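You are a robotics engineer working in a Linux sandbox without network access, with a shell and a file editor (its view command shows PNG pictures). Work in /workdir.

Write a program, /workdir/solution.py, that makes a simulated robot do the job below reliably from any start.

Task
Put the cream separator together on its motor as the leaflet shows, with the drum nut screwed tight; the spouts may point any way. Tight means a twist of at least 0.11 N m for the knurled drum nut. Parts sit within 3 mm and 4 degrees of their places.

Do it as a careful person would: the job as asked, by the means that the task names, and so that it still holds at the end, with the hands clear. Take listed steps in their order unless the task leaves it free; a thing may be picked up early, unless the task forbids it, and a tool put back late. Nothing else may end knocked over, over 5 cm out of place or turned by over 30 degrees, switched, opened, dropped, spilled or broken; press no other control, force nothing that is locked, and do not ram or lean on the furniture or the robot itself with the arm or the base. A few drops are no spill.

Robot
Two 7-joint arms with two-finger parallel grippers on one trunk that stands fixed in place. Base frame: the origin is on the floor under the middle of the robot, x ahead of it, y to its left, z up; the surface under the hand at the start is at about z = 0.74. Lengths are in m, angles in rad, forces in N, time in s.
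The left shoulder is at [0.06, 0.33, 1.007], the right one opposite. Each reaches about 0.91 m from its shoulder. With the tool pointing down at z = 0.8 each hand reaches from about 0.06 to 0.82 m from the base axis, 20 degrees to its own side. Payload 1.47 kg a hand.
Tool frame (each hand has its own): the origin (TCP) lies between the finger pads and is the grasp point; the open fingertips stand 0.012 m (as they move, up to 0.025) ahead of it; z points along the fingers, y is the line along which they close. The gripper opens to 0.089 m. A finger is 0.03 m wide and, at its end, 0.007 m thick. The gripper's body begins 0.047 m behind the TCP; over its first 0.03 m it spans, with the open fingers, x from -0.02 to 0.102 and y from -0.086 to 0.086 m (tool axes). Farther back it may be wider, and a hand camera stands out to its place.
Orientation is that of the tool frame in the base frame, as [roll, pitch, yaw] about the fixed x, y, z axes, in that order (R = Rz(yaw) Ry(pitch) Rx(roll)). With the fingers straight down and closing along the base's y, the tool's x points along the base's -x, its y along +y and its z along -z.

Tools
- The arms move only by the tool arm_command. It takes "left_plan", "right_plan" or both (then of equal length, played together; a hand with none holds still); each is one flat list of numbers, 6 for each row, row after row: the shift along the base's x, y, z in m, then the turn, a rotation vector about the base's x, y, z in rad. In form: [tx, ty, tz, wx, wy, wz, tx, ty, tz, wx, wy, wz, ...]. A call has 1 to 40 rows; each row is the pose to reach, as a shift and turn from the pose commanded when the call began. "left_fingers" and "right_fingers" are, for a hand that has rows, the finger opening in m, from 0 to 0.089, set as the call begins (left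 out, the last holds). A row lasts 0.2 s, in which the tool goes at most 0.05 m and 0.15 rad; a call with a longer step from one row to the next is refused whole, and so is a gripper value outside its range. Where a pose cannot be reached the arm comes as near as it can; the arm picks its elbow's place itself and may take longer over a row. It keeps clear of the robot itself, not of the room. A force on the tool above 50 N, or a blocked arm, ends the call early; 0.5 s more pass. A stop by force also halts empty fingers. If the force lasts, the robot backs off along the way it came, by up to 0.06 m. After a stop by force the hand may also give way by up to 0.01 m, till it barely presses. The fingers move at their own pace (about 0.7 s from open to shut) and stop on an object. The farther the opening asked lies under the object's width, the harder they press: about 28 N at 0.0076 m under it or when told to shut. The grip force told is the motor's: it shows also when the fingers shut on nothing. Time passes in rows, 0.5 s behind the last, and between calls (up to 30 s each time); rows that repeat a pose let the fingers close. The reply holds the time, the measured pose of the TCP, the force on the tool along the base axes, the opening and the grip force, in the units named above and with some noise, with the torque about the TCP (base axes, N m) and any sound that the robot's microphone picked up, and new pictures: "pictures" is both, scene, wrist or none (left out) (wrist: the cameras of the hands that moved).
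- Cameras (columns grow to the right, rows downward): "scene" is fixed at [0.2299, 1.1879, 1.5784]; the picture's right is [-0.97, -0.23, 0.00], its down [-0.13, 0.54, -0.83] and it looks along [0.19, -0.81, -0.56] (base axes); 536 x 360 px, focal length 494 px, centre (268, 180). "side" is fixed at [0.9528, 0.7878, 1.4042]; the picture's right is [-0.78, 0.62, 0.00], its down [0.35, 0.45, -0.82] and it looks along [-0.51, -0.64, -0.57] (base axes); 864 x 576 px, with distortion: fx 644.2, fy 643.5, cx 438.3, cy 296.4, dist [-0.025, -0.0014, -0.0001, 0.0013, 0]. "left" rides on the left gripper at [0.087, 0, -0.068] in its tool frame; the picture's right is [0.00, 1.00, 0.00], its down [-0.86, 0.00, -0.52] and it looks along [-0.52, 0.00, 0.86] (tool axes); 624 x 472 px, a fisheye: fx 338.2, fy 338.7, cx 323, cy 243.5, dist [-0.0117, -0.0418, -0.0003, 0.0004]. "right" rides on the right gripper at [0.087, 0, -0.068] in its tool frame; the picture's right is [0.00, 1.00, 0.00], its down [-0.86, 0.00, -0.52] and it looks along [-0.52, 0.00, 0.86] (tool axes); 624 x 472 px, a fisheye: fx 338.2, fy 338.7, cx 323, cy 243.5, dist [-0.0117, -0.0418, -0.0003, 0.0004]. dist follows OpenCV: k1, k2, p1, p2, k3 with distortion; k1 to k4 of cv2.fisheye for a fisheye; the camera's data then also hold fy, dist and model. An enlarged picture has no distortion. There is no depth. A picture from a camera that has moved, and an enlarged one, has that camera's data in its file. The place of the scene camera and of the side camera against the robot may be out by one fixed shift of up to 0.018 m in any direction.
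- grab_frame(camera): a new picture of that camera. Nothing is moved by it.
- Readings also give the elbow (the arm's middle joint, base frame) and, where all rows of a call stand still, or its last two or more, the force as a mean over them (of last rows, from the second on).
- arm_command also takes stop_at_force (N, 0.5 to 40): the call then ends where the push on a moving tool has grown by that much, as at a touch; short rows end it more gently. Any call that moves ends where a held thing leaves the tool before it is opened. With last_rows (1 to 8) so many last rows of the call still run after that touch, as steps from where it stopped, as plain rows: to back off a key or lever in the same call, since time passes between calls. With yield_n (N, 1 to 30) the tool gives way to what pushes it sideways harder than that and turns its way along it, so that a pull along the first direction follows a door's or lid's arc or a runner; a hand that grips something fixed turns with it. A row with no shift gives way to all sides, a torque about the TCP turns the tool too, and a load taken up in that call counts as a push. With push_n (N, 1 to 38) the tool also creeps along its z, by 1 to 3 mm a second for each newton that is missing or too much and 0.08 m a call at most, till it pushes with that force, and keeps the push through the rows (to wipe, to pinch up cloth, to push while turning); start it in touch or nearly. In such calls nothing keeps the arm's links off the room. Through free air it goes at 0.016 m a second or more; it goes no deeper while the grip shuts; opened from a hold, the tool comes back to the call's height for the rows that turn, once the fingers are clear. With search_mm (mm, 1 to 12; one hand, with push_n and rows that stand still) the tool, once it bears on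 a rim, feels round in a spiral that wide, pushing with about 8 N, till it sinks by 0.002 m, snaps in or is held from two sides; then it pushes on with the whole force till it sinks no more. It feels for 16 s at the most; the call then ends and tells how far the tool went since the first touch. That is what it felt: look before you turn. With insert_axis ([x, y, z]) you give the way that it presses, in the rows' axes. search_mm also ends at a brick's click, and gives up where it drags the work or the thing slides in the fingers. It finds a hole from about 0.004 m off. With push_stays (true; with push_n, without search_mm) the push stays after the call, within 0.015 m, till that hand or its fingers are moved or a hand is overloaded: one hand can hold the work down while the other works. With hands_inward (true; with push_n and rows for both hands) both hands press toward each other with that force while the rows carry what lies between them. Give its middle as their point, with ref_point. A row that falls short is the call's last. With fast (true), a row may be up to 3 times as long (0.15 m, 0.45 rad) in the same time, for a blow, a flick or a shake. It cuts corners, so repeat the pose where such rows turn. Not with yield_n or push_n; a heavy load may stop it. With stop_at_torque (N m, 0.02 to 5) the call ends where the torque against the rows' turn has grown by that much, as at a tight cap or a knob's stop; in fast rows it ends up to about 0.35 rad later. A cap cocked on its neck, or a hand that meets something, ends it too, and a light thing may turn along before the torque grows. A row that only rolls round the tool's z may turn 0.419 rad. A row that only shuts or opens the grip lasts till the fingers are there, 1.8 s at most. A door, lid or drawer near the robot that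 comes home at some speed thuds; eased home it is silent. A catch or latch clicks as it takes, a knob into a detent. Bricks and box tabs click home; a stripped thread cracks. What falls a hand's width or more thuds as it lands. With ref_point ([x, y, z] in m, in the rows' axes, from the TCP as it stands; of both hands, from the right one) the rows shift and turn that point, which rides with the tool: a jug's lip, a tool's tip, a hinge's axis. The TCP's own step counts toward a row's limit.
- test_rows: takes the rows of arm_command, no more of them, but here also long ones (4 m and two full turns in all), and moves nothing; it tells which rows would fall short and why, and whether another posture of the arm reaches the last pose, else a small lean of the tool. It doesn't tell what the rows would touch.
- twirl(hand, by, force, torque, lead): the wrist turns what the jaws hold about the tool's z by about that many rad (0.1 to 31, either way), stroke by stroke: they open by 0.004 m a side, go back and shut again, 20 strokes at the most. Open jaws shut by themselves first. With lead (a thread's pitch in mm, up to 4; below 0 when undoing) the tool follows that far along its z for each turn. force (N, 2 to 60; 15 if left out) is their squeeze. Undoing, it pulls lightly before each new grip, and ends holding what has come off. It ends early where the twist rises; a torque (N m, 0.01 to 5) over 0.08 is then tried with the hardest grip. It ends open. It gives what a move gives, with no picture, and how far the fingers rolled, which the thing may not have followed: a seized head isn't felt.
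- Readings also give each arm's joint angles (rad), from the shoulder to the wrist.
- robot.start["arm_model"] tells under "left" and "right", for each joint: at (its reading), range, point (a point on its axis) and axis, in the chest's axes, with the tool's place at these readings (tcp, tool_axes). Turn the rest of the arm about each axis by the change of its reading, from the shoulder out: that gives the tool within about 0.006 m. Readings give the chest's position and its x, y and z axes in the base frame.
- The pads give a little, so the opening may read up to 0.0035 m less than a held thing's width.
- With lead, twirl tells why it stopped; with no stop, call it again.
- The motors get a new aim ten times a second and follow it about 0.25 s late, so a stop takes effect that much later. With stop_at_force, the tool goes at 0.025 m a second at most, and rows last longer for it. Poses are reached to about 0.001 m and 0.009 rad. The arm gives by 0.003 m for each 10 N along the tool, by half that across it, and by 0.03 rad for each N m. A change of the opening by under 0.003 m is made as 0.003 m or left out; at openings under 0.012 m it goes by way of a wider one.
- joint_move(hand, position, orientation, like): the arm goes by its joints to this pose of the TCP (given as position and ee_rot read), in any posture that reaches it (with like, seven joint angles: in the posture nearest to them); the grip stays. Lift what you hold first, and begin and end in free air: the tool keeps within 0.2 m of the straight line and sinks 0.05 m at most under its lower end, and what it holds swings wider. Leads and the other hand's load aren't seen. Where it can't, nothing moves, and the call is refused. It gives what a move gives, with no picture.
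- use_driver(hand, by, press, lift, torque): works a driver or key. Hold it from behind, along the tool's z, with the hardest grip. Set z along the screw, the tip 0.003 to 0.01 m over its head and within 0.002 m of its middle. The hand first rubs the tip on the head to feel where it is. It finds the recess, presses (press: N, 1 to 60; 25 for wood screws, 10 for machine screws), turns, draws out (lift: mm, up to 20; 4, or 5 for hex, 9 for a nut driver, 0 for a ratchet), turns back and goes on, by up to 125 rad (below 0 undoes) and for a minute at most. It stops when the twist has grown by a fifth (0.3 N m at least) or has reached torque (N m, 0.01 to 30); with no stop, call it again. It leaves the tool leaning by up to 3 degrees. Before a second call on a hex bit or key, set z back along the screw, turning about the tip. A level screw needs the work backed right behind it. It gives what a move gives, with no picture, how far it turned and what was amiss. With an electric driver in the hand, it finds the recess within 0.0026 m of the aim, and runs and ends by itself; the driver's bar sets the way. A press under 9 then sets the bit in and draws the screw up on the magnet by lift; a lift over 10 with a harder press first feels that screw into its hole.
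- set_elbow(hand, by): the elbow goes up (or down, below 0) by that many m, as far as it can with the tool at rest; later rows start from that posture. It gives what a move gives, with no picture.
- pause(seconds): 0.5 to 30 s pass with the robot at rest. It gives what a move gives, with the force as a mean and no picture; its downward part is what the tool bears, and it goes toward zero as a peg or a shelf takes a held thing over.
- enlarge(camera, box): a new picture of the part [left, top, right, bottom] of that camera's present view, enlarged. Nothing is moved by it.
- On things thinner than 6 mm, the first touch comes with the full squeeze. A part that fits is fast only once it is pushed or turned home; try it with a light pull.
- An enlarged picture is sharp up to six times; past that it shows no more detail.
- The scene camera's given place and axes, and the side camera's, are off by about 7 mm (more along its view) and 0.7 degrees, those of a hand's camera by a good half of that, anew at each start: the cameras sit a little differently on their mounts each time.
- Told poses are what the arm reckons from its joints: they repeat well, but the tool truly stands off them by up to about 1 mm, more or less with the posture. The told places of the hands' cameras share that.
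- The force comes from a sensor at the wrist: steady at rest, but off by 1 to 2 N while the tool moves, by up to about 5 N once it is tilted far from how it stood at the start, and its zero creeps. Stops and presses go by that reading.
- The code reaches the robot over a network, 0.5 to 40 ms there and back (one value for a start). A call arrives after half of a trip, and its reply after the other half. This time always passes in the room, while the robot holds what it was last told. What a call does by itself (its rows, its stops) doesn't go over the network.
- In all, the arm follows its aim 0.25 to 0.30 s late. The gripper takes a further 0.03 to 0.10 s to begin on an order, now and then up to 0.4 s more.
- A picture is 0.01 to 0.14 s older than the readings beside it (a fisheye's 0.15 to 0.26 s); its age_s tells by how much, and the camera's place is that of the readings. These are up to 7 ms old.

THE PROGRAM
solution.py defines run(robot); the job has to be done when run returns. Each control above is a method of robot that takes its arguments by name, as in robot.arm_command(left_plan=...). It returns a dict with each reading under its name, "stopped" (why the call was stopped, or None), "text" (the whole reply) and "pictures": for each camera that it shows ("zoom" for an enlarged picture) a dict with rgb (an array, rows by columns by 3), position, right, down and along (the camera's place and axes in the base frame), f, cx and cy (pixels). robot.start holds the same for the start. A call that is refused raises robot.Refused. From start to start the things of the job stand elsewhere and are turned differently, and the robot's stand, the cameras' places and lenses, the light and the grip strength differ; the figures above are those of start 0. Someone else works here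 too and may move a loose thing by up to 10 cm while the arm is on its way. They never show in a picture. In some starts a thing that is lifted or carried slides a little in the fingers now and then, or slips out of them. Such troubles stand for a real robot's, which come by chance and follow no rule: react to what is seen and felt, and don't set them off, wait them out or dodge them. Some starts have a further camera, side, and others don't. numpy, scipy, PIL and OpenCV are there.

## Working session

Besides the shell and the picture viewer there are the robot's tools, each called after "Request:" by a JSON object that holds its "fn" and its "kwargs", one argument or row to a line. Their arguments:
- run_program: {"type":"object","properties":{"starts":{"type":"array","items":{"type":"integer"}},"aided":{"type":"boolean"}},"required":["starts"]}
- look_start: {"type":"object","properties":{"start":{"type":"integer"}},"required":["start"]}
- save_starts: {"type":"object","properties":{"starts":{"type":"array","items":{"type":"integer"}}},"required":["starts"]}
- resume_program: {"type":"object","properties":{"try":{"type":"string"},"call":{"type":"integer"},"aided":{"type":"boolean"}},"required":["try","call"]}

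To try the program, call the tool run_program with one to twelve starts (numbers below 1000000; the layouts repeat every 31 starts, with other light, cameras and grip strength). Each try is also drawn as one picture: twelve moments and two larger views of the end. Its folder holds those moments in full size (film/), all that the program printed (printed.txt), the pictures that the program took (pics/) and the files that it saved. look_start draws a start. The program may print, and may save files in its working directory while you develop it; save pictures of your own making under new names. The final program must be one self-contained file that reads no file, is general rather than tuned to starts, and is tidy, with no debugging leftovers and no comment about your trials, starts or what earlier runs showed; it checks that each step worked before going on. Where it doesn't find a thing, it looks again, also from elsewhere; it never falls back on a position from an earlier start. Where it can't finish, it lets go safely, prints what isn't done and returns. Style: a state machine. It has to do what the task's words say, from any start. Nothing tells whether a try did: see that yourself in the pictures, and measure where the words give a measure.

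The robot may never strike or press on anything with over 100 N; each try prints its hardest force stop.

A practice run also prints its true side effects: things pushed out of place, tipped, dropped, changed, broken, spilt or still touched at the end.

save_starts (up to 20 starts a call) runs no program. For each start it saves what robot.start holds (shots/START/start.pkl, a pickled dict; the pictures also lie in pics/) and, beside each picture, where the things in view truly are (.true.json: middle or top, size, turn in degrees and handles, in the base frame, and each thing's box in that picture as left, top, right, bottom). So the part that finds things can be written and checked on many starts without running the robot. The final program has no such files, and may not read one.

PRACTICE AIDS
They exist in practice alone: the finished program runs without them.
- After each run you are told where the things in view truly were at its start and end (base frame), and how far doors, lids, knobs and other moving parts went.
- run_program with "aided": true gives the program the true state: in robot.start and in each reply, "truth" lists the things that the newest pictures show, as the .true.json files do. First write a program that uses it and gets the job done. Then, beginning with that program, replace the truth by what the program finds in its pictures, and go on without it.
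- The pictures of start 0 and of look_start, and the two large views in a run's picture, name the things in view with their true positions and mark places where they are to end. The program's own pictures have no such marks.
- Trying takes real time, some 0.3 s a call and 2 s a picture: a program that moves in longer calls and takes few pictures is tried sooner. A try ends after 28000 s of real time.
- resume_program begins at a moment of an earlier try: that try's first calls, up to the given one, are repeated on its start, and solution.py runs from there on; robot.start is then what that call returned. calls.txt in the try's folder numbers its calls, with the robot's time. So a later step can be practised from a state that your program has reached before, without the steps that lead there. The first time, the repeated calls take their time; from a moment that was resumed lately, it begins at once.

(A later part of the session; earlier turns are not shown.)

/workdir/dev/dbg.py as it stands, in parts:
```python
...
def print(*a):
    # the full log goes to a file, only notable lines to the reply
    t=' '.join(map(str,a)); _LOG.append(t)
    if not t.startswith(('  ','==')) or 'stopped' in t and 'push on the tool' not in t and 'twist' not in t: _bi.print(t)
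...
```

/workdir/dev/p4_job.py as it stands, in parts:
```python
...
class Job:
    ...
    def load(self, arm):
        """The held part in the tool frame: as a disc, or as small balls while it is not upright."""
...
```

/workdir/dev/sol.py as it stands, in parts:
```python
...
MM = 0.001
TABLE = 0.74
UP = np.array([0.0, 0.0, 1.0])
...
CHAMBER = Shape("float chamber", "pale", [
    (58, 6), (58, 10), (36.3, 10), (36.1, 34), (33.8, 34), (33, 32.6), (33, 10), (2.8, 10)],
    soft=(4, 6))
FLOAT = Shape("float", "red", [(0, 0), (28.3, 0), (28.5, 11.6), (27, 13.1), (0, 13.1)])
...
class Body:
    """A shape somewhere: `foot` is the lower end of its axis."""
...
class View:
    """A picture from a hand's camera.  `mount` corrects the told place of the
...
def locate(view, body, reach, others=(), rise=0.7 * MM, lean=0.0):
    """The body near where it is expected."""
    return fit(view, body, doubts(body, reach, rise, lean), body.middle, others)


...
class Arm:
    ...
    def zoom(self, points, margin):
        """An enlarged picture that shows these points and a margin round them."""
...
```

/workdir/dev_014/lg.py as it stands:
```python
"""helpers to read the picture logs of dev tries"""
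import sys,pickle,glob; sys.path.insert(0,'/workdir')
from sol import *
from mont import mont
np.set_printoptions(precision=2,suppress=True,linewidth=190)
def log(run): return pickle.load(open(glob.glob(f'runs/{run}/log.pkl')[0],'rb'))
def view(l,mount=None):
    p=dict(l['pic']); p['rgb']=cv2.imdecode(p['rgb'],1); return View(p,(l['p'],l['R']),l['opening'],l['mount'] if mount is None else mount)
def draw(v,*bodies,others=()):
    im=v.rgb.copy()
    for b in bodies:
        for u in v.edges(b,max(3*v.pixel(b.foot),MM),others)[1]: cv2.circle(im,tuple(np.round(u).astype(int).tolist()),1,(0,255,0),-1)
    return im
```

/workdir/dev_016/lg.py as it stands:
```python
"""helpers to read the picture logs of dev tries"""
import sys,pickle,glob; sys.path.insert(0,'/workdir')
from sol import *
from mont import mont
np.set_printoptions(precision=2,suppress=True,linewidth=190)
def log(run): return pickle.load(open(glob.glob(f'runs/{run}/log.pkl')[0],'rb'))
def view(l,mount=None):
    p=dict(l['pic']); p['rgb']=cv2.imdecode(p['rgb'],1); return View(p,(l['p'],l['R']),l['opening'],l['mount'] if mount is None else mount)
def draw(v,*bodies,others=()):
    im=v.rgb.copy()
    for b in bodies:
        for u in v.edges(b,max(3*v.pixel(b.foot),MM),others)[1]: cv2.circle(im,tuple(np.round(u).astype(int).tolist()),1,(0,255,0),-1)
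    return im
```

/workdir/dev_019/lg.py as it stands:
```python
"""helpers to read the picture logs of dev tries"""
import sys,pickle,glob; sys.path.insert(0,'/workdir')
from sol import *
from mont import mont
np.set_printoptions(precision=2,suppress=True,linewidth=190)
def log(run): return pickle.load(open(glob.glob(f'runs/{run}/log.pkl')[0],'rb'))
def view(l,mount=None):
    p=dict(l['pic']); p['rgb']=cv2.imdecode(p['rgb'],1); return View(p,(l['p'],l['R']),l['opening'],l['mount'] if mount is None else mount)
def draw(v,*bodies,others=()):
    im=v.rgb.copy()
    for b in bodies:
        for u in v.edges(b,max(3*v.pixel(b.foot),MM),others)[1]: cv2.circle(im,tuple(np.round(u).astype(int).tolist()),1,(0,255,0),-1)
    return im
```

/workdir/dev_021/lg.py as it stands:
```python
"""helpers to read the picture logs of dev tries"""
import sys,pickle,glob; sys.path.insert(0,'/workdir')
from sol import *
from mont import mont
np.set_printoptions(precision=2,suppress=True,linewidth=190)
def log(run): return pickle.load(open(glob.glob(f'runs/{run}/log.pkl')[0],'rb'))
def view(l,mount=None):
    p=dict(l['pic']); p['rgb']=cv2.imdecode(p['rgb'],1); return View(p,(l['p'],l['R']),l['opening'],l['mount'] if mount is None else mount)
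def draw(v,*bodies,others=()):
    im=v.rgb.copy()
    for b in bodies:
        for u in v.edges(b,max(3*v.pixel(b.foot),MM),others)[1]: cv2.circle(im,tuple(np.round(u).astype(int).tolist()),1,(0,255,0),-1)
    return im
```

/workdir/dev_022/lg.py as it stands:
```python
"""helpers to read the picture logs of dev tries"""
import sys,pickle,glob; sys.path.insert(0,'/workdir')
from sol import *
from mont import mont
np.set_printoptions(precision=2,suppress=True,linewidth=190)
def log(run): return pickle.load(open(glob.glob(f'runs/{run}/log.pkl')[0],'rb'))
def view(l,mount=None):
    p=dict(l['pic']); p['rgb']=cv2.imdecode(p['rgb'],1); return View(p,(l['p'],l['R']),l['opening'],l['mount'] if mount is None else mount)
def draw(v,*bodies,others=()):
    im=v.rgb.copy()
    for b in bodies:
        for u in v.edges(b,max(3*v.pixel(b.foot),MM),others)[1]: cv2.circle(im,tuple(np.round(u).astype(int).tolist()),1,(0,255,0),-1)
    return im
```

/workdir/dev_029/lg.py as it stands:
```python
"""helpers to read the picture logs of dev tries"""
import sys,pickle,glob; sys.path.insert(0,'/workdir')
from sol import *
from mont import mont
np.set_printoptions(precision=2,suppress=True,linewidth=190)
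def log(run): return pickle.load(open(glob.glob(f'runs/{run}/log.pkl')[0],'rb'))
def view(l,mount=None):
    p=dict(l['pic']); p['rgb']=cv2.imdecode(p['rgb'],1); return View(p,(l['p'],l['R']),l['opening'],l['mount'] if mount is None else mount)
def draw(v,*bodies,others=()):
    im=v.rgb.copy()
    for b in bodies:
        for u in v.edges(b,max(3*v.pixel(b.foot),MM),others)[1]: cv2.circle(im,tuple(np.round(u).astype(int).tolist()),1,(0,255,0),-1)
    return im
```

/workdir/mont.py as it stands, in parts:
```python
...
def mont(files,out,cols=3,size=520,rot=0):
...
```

```bash
cd /workdir
cat runs/032_start241/printed.txt; ls runs/032_start241 runs/032_start241/pics | head -20; ls runs/032_start241/pics | wc -l; ls runs/032_start223/pics | tail -30; cat dev/t_float2.py
```

```text
seat: the drum hood is not made out in the fingers
the drum hood is not down on its seat
grip: stopped in row 5 (left hand): the held thing left the tool; the commanded pose is now the measured one
grip: the drum nut is no longer between the fingers
carry: the float chamber has left the fingers
carry: stopped (left hand): the held thing left the tool; the commanded pose is now the measured one
choose: there is no way to take the hopper plug
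choose: the hopper plug was not found
choose: the hopper plug was not found
the hopper plug seems to be shut in
choose: the hopper plug was not found
choose: the hopper plug was not found
choose: the hopper plug was not found
choose: the hopper plug was not found
choose: the hopper plug was not found
choose: the hopper plug was not found
Not done: hopper plug
runs/032_start241:
calls.txt
film
film.png
pics
printed.txt
solution.py

runs/032_start241/pics:
000_left.json
000_left.png
000_right.json
000_right.png
000_scene.json
000_scene.png
000_side.json
000_side.png
001_left.json
001_left.png
002_right.json
530
357_zoom.json
357_zoom.png
367_zoom.json
367_zoom.png
373_right.json
373_right.png
374_zoom.json
374_zoom.png
378_zoom.json
378_zoom.png
385_zoom.json
385_zoom.png
392_zoom.json
392_zoom.png
397_zoom.json
397_zoom.png
404_zoom.json
404_zoom.png
411_right.json
411_right.png
412_zoom.json
412_zoom.png
416_zoom.json
416_zoom.png
424_zoom.json
424_zoom.png
434_zoom.json
434_zoom.png
458_zoom.json
458_zoom.png
import sys,pickle,glob,re,numpy as np
np.set_printoptions(precision=2,suppress=True,linewidth=190)
rows=[]
for run in sorted(sum([glob.glob(f'runs/{r}_*') for r in sys.argv[1:]],[])):
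    try: L=pickle.load(open(run+'/log.pkl','rb'))
    except Exception: continue
    T=open(run+'/full.txt').read()
    seq=[]
    for l in L:
        if not l.get('truth'): continue
        D={t['name']:np.array(t['centre'])*1e3 for t in l['truth']}
        if 'float' in D and 'float chamber' in D and 890<D['float'][2]<897: seq.append((l['state'],D['float'][:2],D['float chamber'][:2],l['hand']))
    if not seq: continue
    m=np.round((seq[0][2]-[35,25])/50)*50+[35,25]
    a=[s for s in seq if s[0]==('check','float')]
    h=[s for s in seq if s[0][1]=='milk hopper']
    p=[s for s in seq if s[0]==('press','hopper plug')]
    if not a or not p: continue
    seen=re.findall(r'seen float \[.*?\] tilt.*?err \[(.*?)\]',T)
    errs=[np.array(s.split(),float)[:2] for s in seen]
    first=a[0][1]-m
    print(run[5:],a[-1][3][0],'n',len(errs),'first',first,errs[0],'| last seen',errs[-1],'true',a[-1][1]-m,'ch',a[-1][2]-m,'| hop',h[-1][1]-m,h[-1][2]-m,'| pre',p[0][1]-m,p[0][2]-m,'| end',seq[-1][1]-m,seq[-1][2]-m)
    rows.append(np.r_[errs[-1],a[-1][1]-m,a[-1][2]-m,h[-1][1]-m,p[0][1]-m,seq[-1][1]-m,seq[-1][2]-m,len(errs)>1])
R=np.array(rows); print('seen, true, ch, hop, pre, end, endch'); print(R.mean(0)); print(R.std(0)); print(R[R[:,-1]>0].mean(0))
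```

View /workdir/runs/032_start241/film.png

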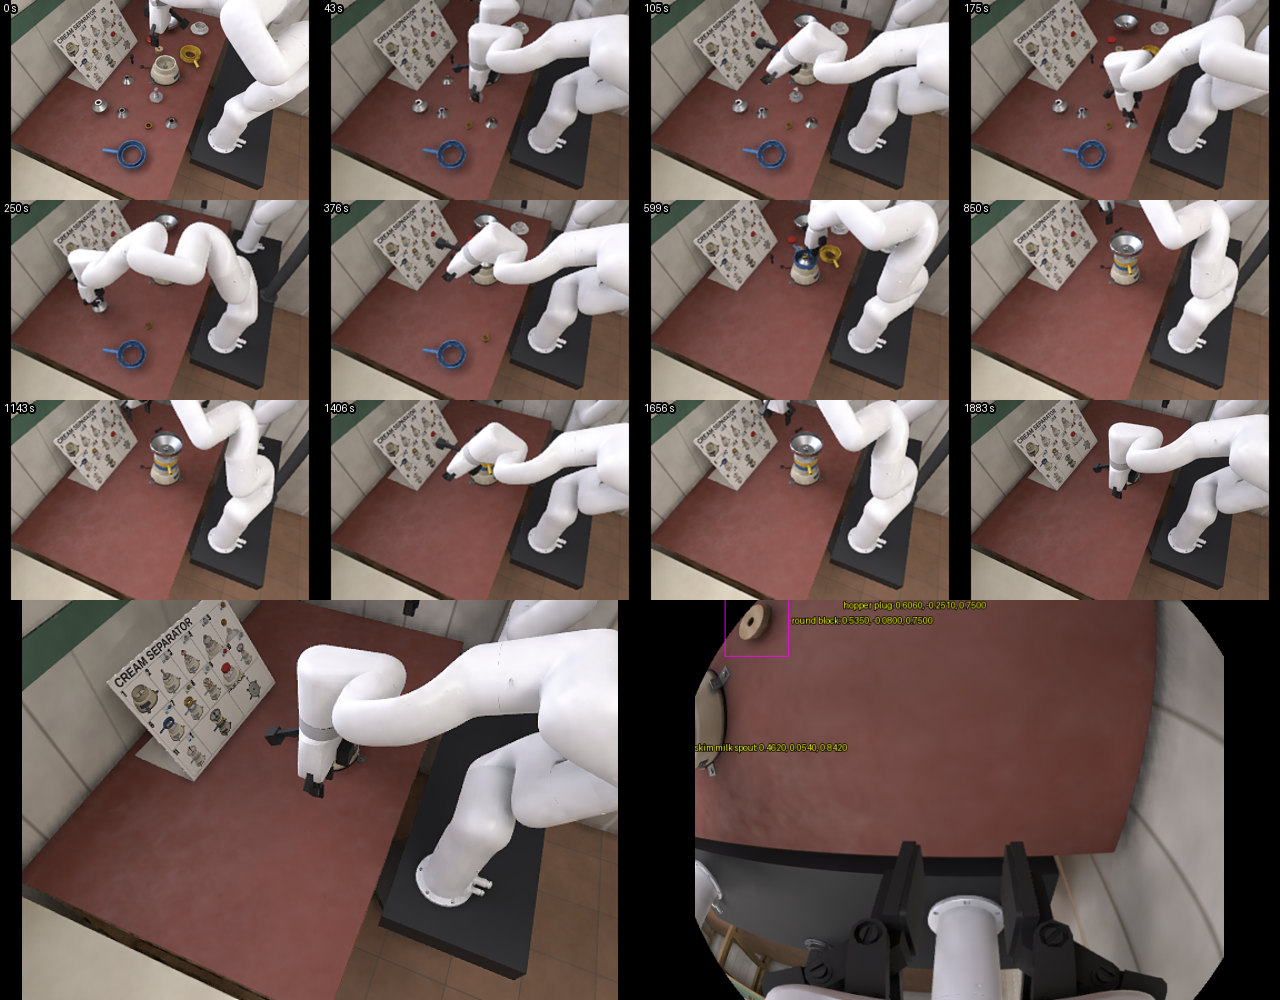

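```bash
cd /workdir && export OMP_NUM_THREADS=1 && ls runs/032_start241/pics/*.png | sed 's/.*pics\///; s/.png//' | awk -F_ '$1>=560' | tr '\n' ' '; cat runs/032_start241/pics/000_left.json | head -c 900; echo; cat mont.py dev/mont.py 2>/dev/null | head -30; awk '$1>=575 && $1<=680' runs/032_start241/calls.txt | awk '{printf "%s:%s:%s ", $1,$2,substr($4,1,5)}'
```

```text
1002_right 1005_right 1010_left 1013_left 1016_left 1019_left 1022_left 1025_right 1028_right 1031_left 1034_left 1038_right 1041_right 1046_left 1049_left 1052_right 1055_right 562_left 566_right 569_right 573_left 576_left 579_right 583_right 587_left 590_left 593_right 596_right 601_left 604_left 607_left 611_left 614_left 617_right 620_right 623_left 626_left 630_right 633_right 637_left 640_left 643_right 646_right 651_left 654_left 657_right 660_right 665_left 670_left 673_left 678_left 682_left 685_left 688_left 691_left 694_right 697_right 700_left 703_left 707_right 711_right 715_left 718_left 721_right 724_right 728_left 731_left 734_right 737_right 742_left 746_left 749_left 754_left 759_left 762_left 765_left 768_left 772_right 775_right 778_left 781_left 785_right 788_right 792_left 795_left 798_right 801_right 805_left 808_left 811_right 815_right 820_left 823_left 826_left 829_left 832_left 835_right 838_right 841_left 844_left 848_right 851_right 856_left 859_left 862_right 865_right 869_left 872_left 875_right 878_right 883_left 886_left 889_left 893_left 896_left 899_right 902_right 905_left 908_left 912_right 915_right 919_left 922_left 925_right 928_right 932_left 935_left 938_right 941_right 947_left 950_left 953_left 956_left 959_left 962_right 965_right 968_left 971_left 975_right 978_right 982_left 985_left 988_right 991_right 996_left 999_left {"position": [0.3462, 0.1672, 1.1353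], "right": [-0.0008, 1.0, -0.0001], "down": [0.8559, 0.0007, 0.5172], "along": [0.5172, 0.0003, -0.8559], "f": 338.2, "cx": 323.0, "cy": 243.5, "fy": 338.7, "dist": [-0.0117, -0.0418, -0.0003, 0.0004], "model": "fisheye", "age_s": 0.211}
import sys,glob
from PIL import Image, ImageDraw
def mont(files,out,cols=3,size=520,rot=0):
    ims=[Image.open(f) if isinstance(f,str) else Image.fromarray(f) for f in files]
    h=int(size*ims[0].size[1]/ims[0].size[0])
    rows=(len(ims)+cols-1)//cols
    W=Image.new('RGB',(size*cols,h*rows))
    for i,im in enumerate(ims):
        im=im.rotate(rot); im.thumbnail((size,h)) if im.size[0]>size else None
        if im.size[0]<size: im=im.resize((size,int(size*im.size[1]/im.size[0])),Image.BICUBIC)
        ImageDraw.Draw(im).text((4,4),files[i].split('/')[-1] if isinstance(files[i],str) else str(i),fill=(255,255,0))
        W.paste(im,(size*(i%cols),h*(i//cols)))
    W.save(out)
if __name__=='__main__':
    mont(sys.argv[4:],sys.argv[1],int(sys.argv[2]),int(sys.argv[3]))
575:1033.5:pause 576:1033.5:grab_ 577:1035.5:joint 578:1036.5:pause 579:1036.5:grab_ 580:1037.8:joint 581:1039.2:joint 582:1040.2:pause 583:1040.2:grab_ 584:1042.6:joint 585:1043.6:pause 586:1043.6:grab_ 587:1057.3:joint 588:1058.5:joint 589:1059.5:pause 590:1059.5:grab_ 591:1061.1:joint 592:1062.1:pause 593:1062.1:grab_ 594:1064.5:joint 595:1065.5:pause 596:1065.5:grab_ 597:1067.7:joint 598:1068.7:pause 599:1068.7:grab_ 600:1085.4:arm_c 601:1086.9:joint 602:1087.9:pause 603:1087.9:grab_ 604:1089.4:joint 605:1090.4:pause 606:1090.4:grab_ 607:1092.5:joint 608:1093.5:pause 609:1093.5:grab_ 610:1094.9:joint 611:1095.9:pause 612:1095.9:grab_ 613:1104.3:joint 614:1105.5:arm_c 615:1108.5:joint 616:1109.5:pause 617:1109.5:grab_ 618:1110.5:joint 619:1113.3:joint 620:1114.2:joint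 621:1115.2:pause 622:1115.2:grab_ 623:1118.1:joint 624:1119.1:pause 625:1119.1:grab_ 626:1133.3:arm_c 627:1136.2:joint 628:1139.0:joint 629:1140.0:pause 630:1140.0:grab_ 631:1142.8:joint 632:1143.8:pause 633:1143.8:grab_ 634:1146.7:joint 635:1147.7:pause 636:1147.7:grab_ 637:1176.4:joint 638:1177.4:pause 639:1177.4:grab_ 640:1178.9:joint 641:1179.9:pause 642:1179.9:grab_ 643:1182.0:joint 644:1183.0:pause 645:1183.0:grab_ 646:1184.5:joint 647:1185.5:pause 648:1185.5:grab_ 649:1192.5:joint 650:1193.5:pause 651:1193.5:grab_ 652:1195.5:joint 653:1196.5:pause 654:1196.5:grab_ 655:1197.8:joint 656:1199.9:joint 657:1200.9:pause 658:1201.0:grab_ 659:1203.4:joint 660:1204.4:pause 661:1204.4:grab_ 662:1216.5:joint 663:1217.8:joint 664:1218.8:pause 665:1218.8:grab_ 666:1220.2:joint 667:1221.2:pause 668:1221.2:grab_ 669:1223.0:joint 670:1224.0:pause 671:1224.0:grab_ 672:1226.1:joint 673:1227.1:pause 674:1227.1:grab_ 675:1242.0:arm_c 676:1243.4:joint 677:1244.4:pause 678:1244.5:grab_ 679:1246.0:joint 680:1247.0:pause 
```

```bash
cd /workdir && export OMP_NUM_THREADS=1 && ls runs/032_start241/pics/*.png | sed 's/.*pics\///; s/.png//' | awk -F_ '$1+0>=470 && $1+0<=570' | sort -n | tr '\n' ' '; P=runs/032_start241/pics; ls $P/5[0-9][0-9]_*.png | head -0; python3 - <<'E'
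import glob,json,sys
sys.path.insert(0,'/workdir')
from mont import mont
fs=sorted(glob.glob('runs/032_start241/pics/*.png'),key=lambda f:int(f.split('/')[-1].split('_')[0]))
fs=[f for f in fs if 478<=int(f.split('/')[-1].split('_')[0])<=570]
for f in fs: print(f.split('/')[-1],json.load(open(f[:-4]+'.json'))['position'],end='; ')
mont(fs[-20:],'/tmp/m.png',5,320)
E
```

```text
470_right 471_zoom 476_zoom 483_zoom 490_zoom 496_left 497_zoom 501_zoom 510_left 513_left 516_right 519_right 524_left 527_left 530_left 536_left 539_left 542_left 547_left 550_left 553_right 556_right 559_left 562_left 566_right 569_right 483_zoom.png [0.5099, 0.1181, 1.0377]; 490_zoom.png [0.5102, 0.1182, 1.0694]; 496_left.png [0.7139, 0.042, 0.9281]; 497_zoom.png [0.7139, 0.042, 0.928]; 501_zoom.png [0.7134, 0.039, 0.8821]; 510_left.png [0.4522, 0.3465, 1.1133]; 513_left.png [0.4983, 0.346, 1.1362]; 516_right.png [0.4515, -0.1947, 1.1133]; 519_right.png [0.4971, -0.1945, 1.1361]; 524_left.png [0.5818, 0.1657, 1.1214]; 527_left.png [0.6586, 0.0099, 1.1214]; 530_left.png [0.4871, -0.0123, 1.122]; 536_left.png [0.6444, 0.182, 1.1214]; 539_left.png [0.714, 0.0408, 1.1215]; 542_left.png [0.5624, -0.0028, 1.1221]; 547_left.png [0.4522, 0.3465, 1.1133]; 550_left.png [0.4987, 0.3457, 1.1365]; 553_right.png [0.4509, -0.1949, 1.113]; 556_right.png [0.4976, -0.1943, 1.1361]; 559_left.png [0.4678, 0.4361, 1.1235]; 562_left.png [0.4842, 0.2161, 1.1312]; 566_right.png [0.4672, -0.2848, 1.1232]; 569_right.png [0.4826, -0.0648, 1.1313]; 
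```

View /tmp/m.png

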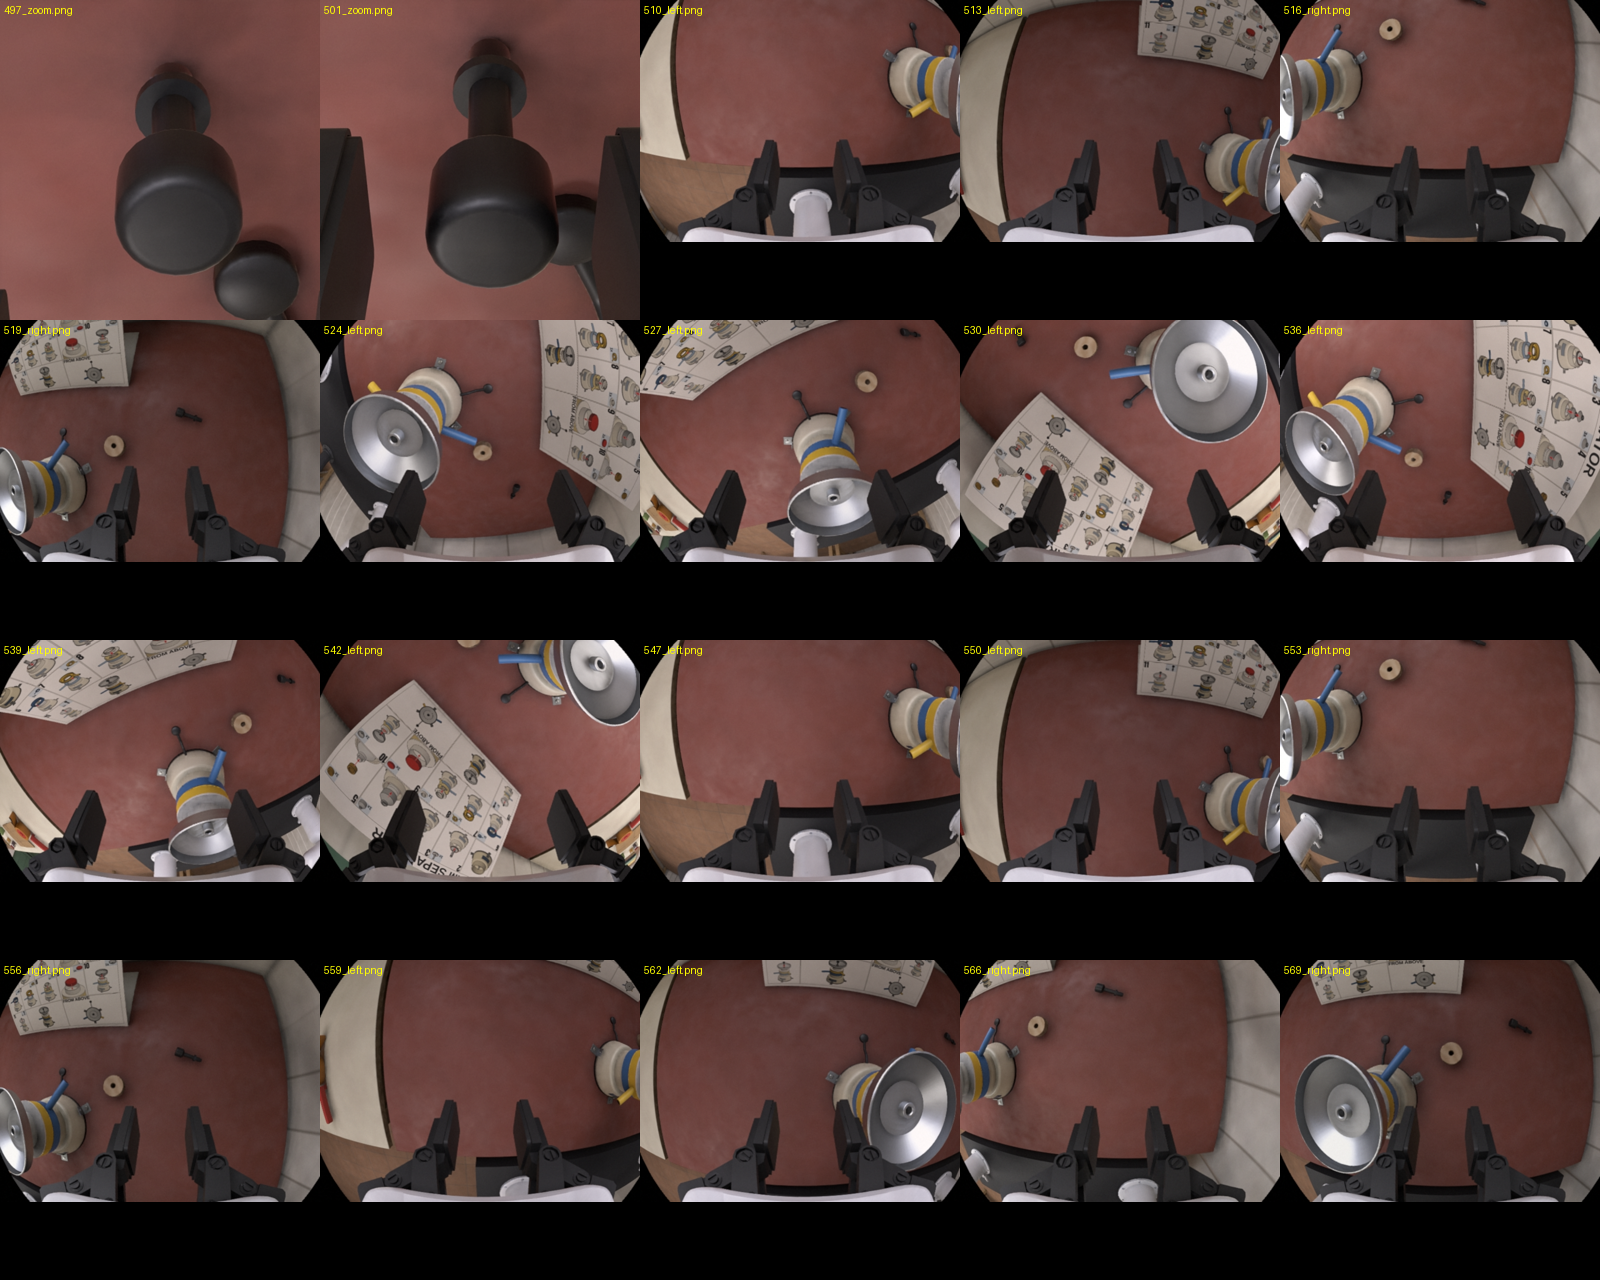

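```bash
cd /workdir && export OMP_NUM_THREADS=1 && python3 dev/t_float2.py 029 031 021; sed -n 335,419p runs/032_start223/calls.txt | awk '{printf "%s:%s ", $1,substr($4,1,5)}'; ls runs/032_start223/pics/*.png | sed 's/.*pics\///; s/.png//' | sort -n | tail -22 | tr '\n' ' '
```

```text
021_start63 r n 2 first [1. 5.] [0.48 4.77] | last seen [-0.55  0.11] true [-1.  1.] ch [0. 1.] | hop [-1.  1.] [0. 1.] | pre [-1.  1.] [0. 1.] | end [-1.  0.] [-1.  0.]
021_start64 l n 1 first [-1.  0.] [-0.66 -0.48] | last seen [-0.66 -0.48] true [-1.  0.] ch [ 0. -1.] | hop [-1.  0.] [ 0. -1.] | pre [-1.  0.] [ 0. -1.] | end [-1.  0.] [0. 0.]
021_start66 l n 2 first [ 0. -1.] [-0.38 -1.08] | last seen [-1.06 -0.73] true [-1. -1.] ch [ 0. -1.] | hop [-1. -1.] [ 0. -1.] | pre [-1. -1.] [ 0. -1.] | end [-2. -1.] [-1. -1.]
021_start67 r n 1 first [0. 0.] [-0.31  0.3 ] | last seen [-0.31  0.3 ] true [0. 0.] ch [0. 1.] | hop [0. 0.] [0. 0.] | pre [0. 0.] [0. 0.] | end [0. 0.] [0. 0.]
021_start68 l n 2 first [ 0. -2.] [-0.26 -1.93] | last seen [-0.51 -0.13] true [-1.  0.] ch [0. 0.] | hop [-1.  0.] [0. 0.] | pre [-1.  0.] [0. 0.] | end [-1.  0.] [0. 0.]
021_start69 l n 2 first [-3.  4.] [-3.22  4.09] | last seen [-0.34  0.23] true [-1.  1.] ch [0. 1.] | hop [-1.  1.] [0. 1.] | pre [-1.  1.] [0. 1.] | end [0. 1.] [0. 1.]
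021_start71 l n 2 first [2. 0.] [ 1.84 -0.31] | last seen [-0.38  0.91] true [0. 1.] ch [1. 0.] | hop [-1.  2.] [0. 1.] | pre [-1.  2.] [0. 1.] | end [-1.  2.] [1. 1.]
021_start76 l n 2 first [-4. -3.] [-4.11 -3.01] | last seen [-0.66  0.43] true [-1.  0.] ch [ 0. -1.] | hop [-1.  0.] [ 0. -1.] | pre [-1.  0.] [ 0. -1.] | end [-1.  1.] [-1.  0.]
021_start91 l n 2 first [ 2. -4.] [ 1.71 -4.  ] | last seen [-1.22  0.64] true [-1.  1.] ch [0. 1.] | hop [-1.  1.] [0. 1.] | pre [-1.  1.] [0. 1.] | end [-1.  1.] [0. 1.]
021_start92 l n 2 first [ 2. -3.] [ 1.36 -3.34] | last seen [-0.    0.59] true [0. 1.] ch [0. 1.] | hop [0. 1.] [0. 1.] | pre [0. 1.] [0. 1.] | end [0. 1.] [1. 1.]
029_start131 l n 2 first [-1.  2.] [-1.26  1.97] | last seen [-0.07 -0.28] true [0. 0.] ch [0. 0.] | hop [0. 0.] [0. 0.] | pre [0. 0.] [0. 0.] | end [0. 0.] [1. 0.]
029_start138 l n 2 first [3. 4.] [2.55 3.58] | last seen [-0.05 -0.8 ] true [ 0. -1.] ch [1. 0.] | hop [ 0. -1.] [0. 0.] | pre [ 0. -1.] [0. 0.] | end [-1.  1.] [-1.  1.]
029_start158 l n 2 first [ 2. -1.] [ 1.56 -0.52] | last seen [-0.4  -0.05] true [0. 0.] ch [0. 0.] | hop [0. 0.] [0. 0.] | pre [0. 0.] [0. 0.] | end [-1.  0.] [0. 0.]
029_start169 l n 2 first [0. 2.] [0.54 2.13] | last seen [0.57 0.71] true [0. 1.] ch [0. 0.] | hop [0. 1.] [0. 0.] | pre [0. 1.] [0. 0.] | end [0. 2.] [-1.  1.]
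029_start194 l n 2 first [-1.  1.] [-0.81  0.75] | last seen [ 0.23 -0.08] true [0. 0.] ch [-1.  0.] | hop [0. 0.] [-1.  0.] | pre [0. 0.] [-1.  0.] | end [0. 0.] [-1.  0.]
031_start131 l n 3 first [3. 3.] [3.31 3.04] | last seen [0.09 0.37] true [0. 0.] ch [1. 0.] | hop [0. 0.] [1. 0.] | pre [0. 0.] [1. 0.] | end [0. 1.] [1. 0.]
031_start133 l n 2 first [ 0. -1.] [-0.24 -1.79] | last seen [ 0.31 -0.87] true [ 0. -1.] ch [ 0. -1.] | hop [ 0. -1.] [ 0. -1.] | pre [ 0. -1.] [ 0. -1.] | end [-1.  1.] [-1.  1.]
031_start140 l n 2 first [2. 4.] [1.49 3.96] | last seen [ 0.12 -0.58] true [0. 0.] ch [-1.  0.] | hop [0. 0.] [-1.  0.] | pre [0. 0.] [-1.  0.] | end [0. 1.] [-1.  1.]
031_start142 l n 2 first [ 0. -1.] [ 0.28 -1.33] | last seen [-0.63  0.43] true [-1.  0.] ch [0. 1.] | hop [-1.  0.] [0. 1.] | pre [-1.  0.] [0. 1.] | end [-1.  0.] [0. 1.]
seen, true, ch, hop, pre, end, endch
[-0.29  0.04 -0.42  0.16  0.05  0.11 -0.47  0.21 -0.47  0.21 -0.63  0.58 -0.21  0.42  0.89]
[0.45 0.53 0.49 0.67 0.51 0.72 0.5  0.77 0.5  0.77 0.58 0.75 0.77 0.59 0.31]
[-0.27  0.05 -0.41  0.18  0.06  0.12 -0.47  0.24 -0.47  0.24 -0.65  0.65 -0.24  0.47  1.  ]
335:grab_ 336:enlar 337:arm_c 338:arm_c 339:pause 340:enlar 341:arm_c 342:arm_c 343:joint 344:joint 345:joint 346:pause 347:enlar 348:arm_c 349:arm_c 350:arm_c 351:arm_c 352:arm_c 353:pause 354:enlar 355:arm_c 356:arm_c 357:arm_c 358:pause 359:enlar 360:arm_c 361:arm_c 362:arm_c 363:arm_c 364:pause 365:enlar 366:arm_c 367:joint 368:joint 369:joint 370:joint 371:pause 372:grab_ 373:enlar 374:arm_c 375:arm_c 376:pause 377:enlar 378:arm_c 379:arm_c 380:joint 381:joint 382:joint 383:joint 384:pause 385:enlar 386:arm_c 387:arm_c 388:arm_c 389:arm_c 390:arm_c 391:joint 392:joint 393:pause 394:enlar 395:arm_c 396:arm_c 397:pause 398:arm_c 399:arm_c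 400:arm_c 401:arm_c 402:arm_c 403:arm_c 404:arm_c 405:arm_c 406:arm_c 407:arm_c 408:arm_c 409:arm_c 410:arm_c 411:arm_c 412:arm_c 413:arm_c 414:arm_c 415:arm_c 416:arm_c 417:pause 418:enlar 419:joint 318_zoom 325_zoom 332_zoom 337_left 338_zoom 342_zoom 350_zoom 357_zoom 367_zoom 373_right 374_zoom 378_zoom 385_zoom 392_zoom 397_zoom 404_zoom 411_right 412_zoom 416_zoom 424_zoom 434_zoom 458_zoom 
```

```bash
cd /workdir && export OMP_NUM_THREADS=1 && cat > dev/t_float3.py <<'E'
"""float against chamber in the float's check pictures of a clean run"""
import sys,glob,json; sys.path.insert(0,'/workdir/dev'); sys.path.insert(0,'/workdir')
from lg import *
def load(f):
    p=json.load(open(f[:-4]+'.json')); p={k:(np.array(v) if isinstance(v,list) else v) for k,v in p.items()}; p['rgb']=cv2.imread(f)[...,::-1].copy()
    return View(p,(p['position']+[0,0,5],np.eye(3)),0.08,np.zeros(6))
if __name__=='__main__':
  for run,m in ((223,(585,25)),):
    m=np.r_[np.array(m)*MM,TABLE]; ims=[]
    for f in sorted(glob.glob(f'runs/032_start{run}/pics/*zoom.png'))[-16:]:
        v=load(f); fl=locate(v,Body(FLOAT,m+148*MM*UP),7*MM,rise=3*MM)
        if fl.score>0.6:
            ch=locate(v,Body(CHAMBER,m+138*MM*UP+(fl.foot-m)*[0,0,1]-148*MM*UP),7*MM,[fl]); print(f,(fl.foot-m)*1e3,fl.score,(ch.foot-m)*1e3,ch.score,(fl.foot-ch.foot)*1e3); ims.append(draw(v,fl,ch))
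    mont(ims,'/tmp/m.png',3,500)
E
python3 dev/t_float3.py
```

```text
runs/032_start223/pics/357_zoom.png [  2.92   3.45 143.98] 0.6873196959495544 [  0.63   0.   134.06] 0.6511487364768982 [2.28 3.44 9.92]
runs/032_start223/pics/367_zoom.png [ -0.04   0.53 144.18] 0.8152128458023071 [  0.48   0.42 134.19] 0.6469997167587281 [-0.52  0.11  9.99]
```

View /tmp/m.png

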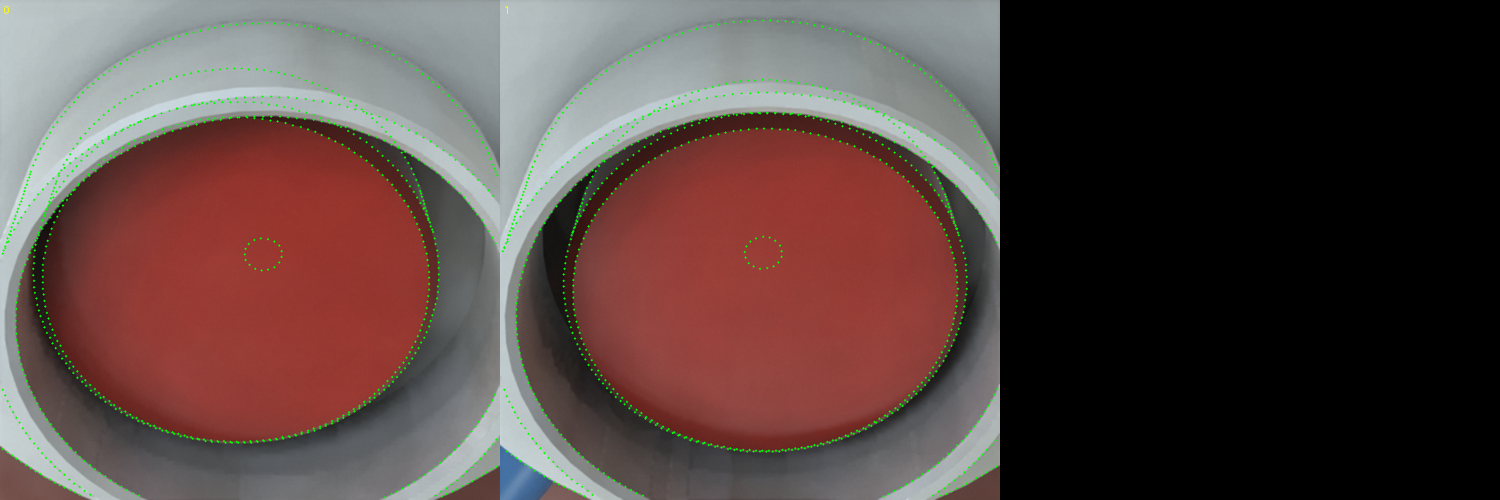

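```bash
cd /workdir && export OMP_NUM_THREADS=1 && cat dev/t_press.py; python3 dev/t_press.py 029 031 | cut -c1-250; sed -n 395,418p runs/032_start223/calls.txt | tr '\n' ';'
```

```text
import sys,pickle,glob,re,numpy as np
np.set_printoptions(precision=1,suppress=True)
for run in sorted(sum((glob.glob(f'runs/{r}*') for r in sys.argv[1:]),[])):
    L=pickle.load(open(run+'/log.pkl','rb')); txt=open(run+'/full.txt').read()
    if '== press' not in txt: continue
    seen=re.findall(r'seen hopper plug \[(.*?)\] tilt (\S+).*?err \[(.*?)\]',txt[txt.index('== press'):])
    k=[i for i,l in enumerate(L) if l['state'][0]=='press'][0]; a,b=L[k],L[k+1]
    T=lambda l,n:np.array([t['centre'][:2] for t in l['truth'] if t['name']==n] or [[np.nan]*2])[0]*1e3
    e=[np.array(s[2].split(),float) for s in seen]; sh=np.array([0.06,0.33 if a['hand']=='left' else -0.33]); r=a['p'][:2]-sh; r/=np.linalg.norm(r); M=np.array([r,[-r[1],r[0]]])
    m=np.round((T(a,'milk hopper')-[35,25])/50)*50+[35,25]
    print(run[5:],a['hand'],'phi %.1f'%np.arctan2(a['R'][1,0],a['R'][0,0]),'z0 %.0f'%float(seen[0][0].split()[2]),'tilt',seen[0][1],'before',e[0][:2],'drag(rad,tan)',M@(e[1]-e[0])[:2],'| end',*['%s %s'%(n.split()[-1],T(L[-1],n)-m) for n in('float chamber','float','milk hopper','hopper plug')])
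029_start131 left phi -0.4 z0 928 tilt 0.6 before [0.4 1.1] drag(rad,tan) [ 0.4 -0.6] | end chamber [1. 0.] float [0. 0.] hopper [1. 1.] plug [2. 1.]
029_start138 left phi -0.4 z0 928 tilt 0.5 before [-2.3  0.5] drag(rad,tan) [-0.   0.7] | end chamber [-1.  1.] float [-1.  1.] hopper [0. 0.] plug [0. 0.]
029_start158 left phi -0.4 z0 928 tilt 0.5 before [0.1 0.8] drag(rad,tan) [ 0.3 -0.2] | end chamber [0. 0.] float [-1.  0.] hopper [1. 0.] plug [1. 0.]
029_start169 left phi -0.4 z0 928 tilt 1.1 before [-1.9  0.5] drag(rad,tan) [ 0.5 -0. ] | end chamber [-1.  1.] float [0. 2.] hopper [0. 1.] plug [0. 1.]
029_start194 left phi -0.4 z0 928 tilt 0.5 before [-1.  -0.6] drag(rad,tan) [-0.1 -0.5] | end chamber [-1.  0.] float [0. 0.] hopper [ 1. -1.] plug [ 1. -1.]
031_start131 left phi -0.4 z0 928 tilt 2.5 before [0.1 0.8] drag(rad,tan) [0.9 0.1] | end chamber [1. 0.] float [0. 1.] hopper [1. 1.] plug [1. 1.]
031_start133 left phi -0.6 z0 928 tilt 0.1 before [0.5 0.9] drag(rad,tan) [ 2.4 -0.1] | end chamber [-1.  1.] float [-1.  1.] hopper [-2.  2.] plug [-1.  2.]
031_start140 left phi -0.4 z0 928 tilt 0.7 before [-0.   0.3] drag(rad,tan) [0.  0.7] | end chamber [-1.  1.] float [0. 1.] hopper [0. 1.] plug [1. 1.]
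031_start142 left phi -0.4 z0 928 tilt 0.4 before [ 1.  -0.2] drag(rad,tan) [-0.4 -0.2] | end chamber [0. 1.] float [-1.  0.] hopper [0. 0.] plug [1. 0.]
395 683.9 s arm_command;396 684.8 s arm_command;397 685.8 s pause;398 688.2 s arm_command;399 688.9 s arm_command;400 689.7 s arm_command;401 690.4 s arm_command;402 691.2 s arm_command;403 691.9 s arm_command;404 692.7 s arm_command;405 693.4 s arm_command;406 694.2 s arm_command;407 694.9 s arm_command;408 695.7 s arm_command;409 696.4 s arm_command;410 697.2 s arm_command;411 697.9 s arm_command;412 698.7 s arm_command;413 699.4 s arm_command;414 700.2 s arm_command;415 701.1 s arm_command;416 703.1 s arm_command;417 704.1 s pause;418 704.1 s enlarge;
```

```bash
cd /workdir && cat > dev/e11.py <<'E'
import numpy as np
np.set_printoptions(precision=1,suppress=True,linewidth=200)
MM=1e-3
def run(robot):
    R=dict(robot.start)
    def show(tag):
        r=robot.grab_frame(camera='left'); T={t['name']:t for t in r['truth']}
        print(tag,np.array(R['left_position'])*1e3,np.array(R['left_force']),*['%s %s y%s'%(n.split()[-1],np.array(T[n]['centre'])*1e3-[585,25,0],T[n]['yaw']) for n in('float chamber','float','milk hopper','hopper plug') if n in T]); return T
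    def rows(r,**k): R.update(robot.arm_command(left_plan=[float(x) for x in np.ravel(r)],**k))
    T=show('start'); pos=lambda:np.array(R['left_position']); idle=np.array(R['left_force'])
    home=np.r_[pos()[:2],0.74+0.1767+0.064+0.0246]; b=pos()[:2]-[0.06,0.33]; home[:2]+=0.6*MM*b/np.linalg.norm(b)
    rows([[0,0,-1.5*MM*k,0,0,0] for k in range(1,9)],stop_at_force=3); show('touch')
    heights=[np.inf,np.inf]
    for _ in range(22):
        heights.append(pos()[2]); short=40-(np.array(R['left_force'])-idle)[2]
        if short<2 or heights[-3]<min(heights[-1]+0.3*MM,home[2]+1.2*MM): break
        rows([*(home-pos())[:2],-min(short*0.25,2.5)*MM,0,0,0]); show('down')
    for _ in range(12):
        if (np.array(R['left_force'])-idle)[2]>4: rows([*(home-pos())[:2],3*MM,0,0,0]); show('up')
    rows([0,0,0.03,0,0,0]); show('end')
E
cp dev/e11.py solution.py
```

```text
(no output)
```

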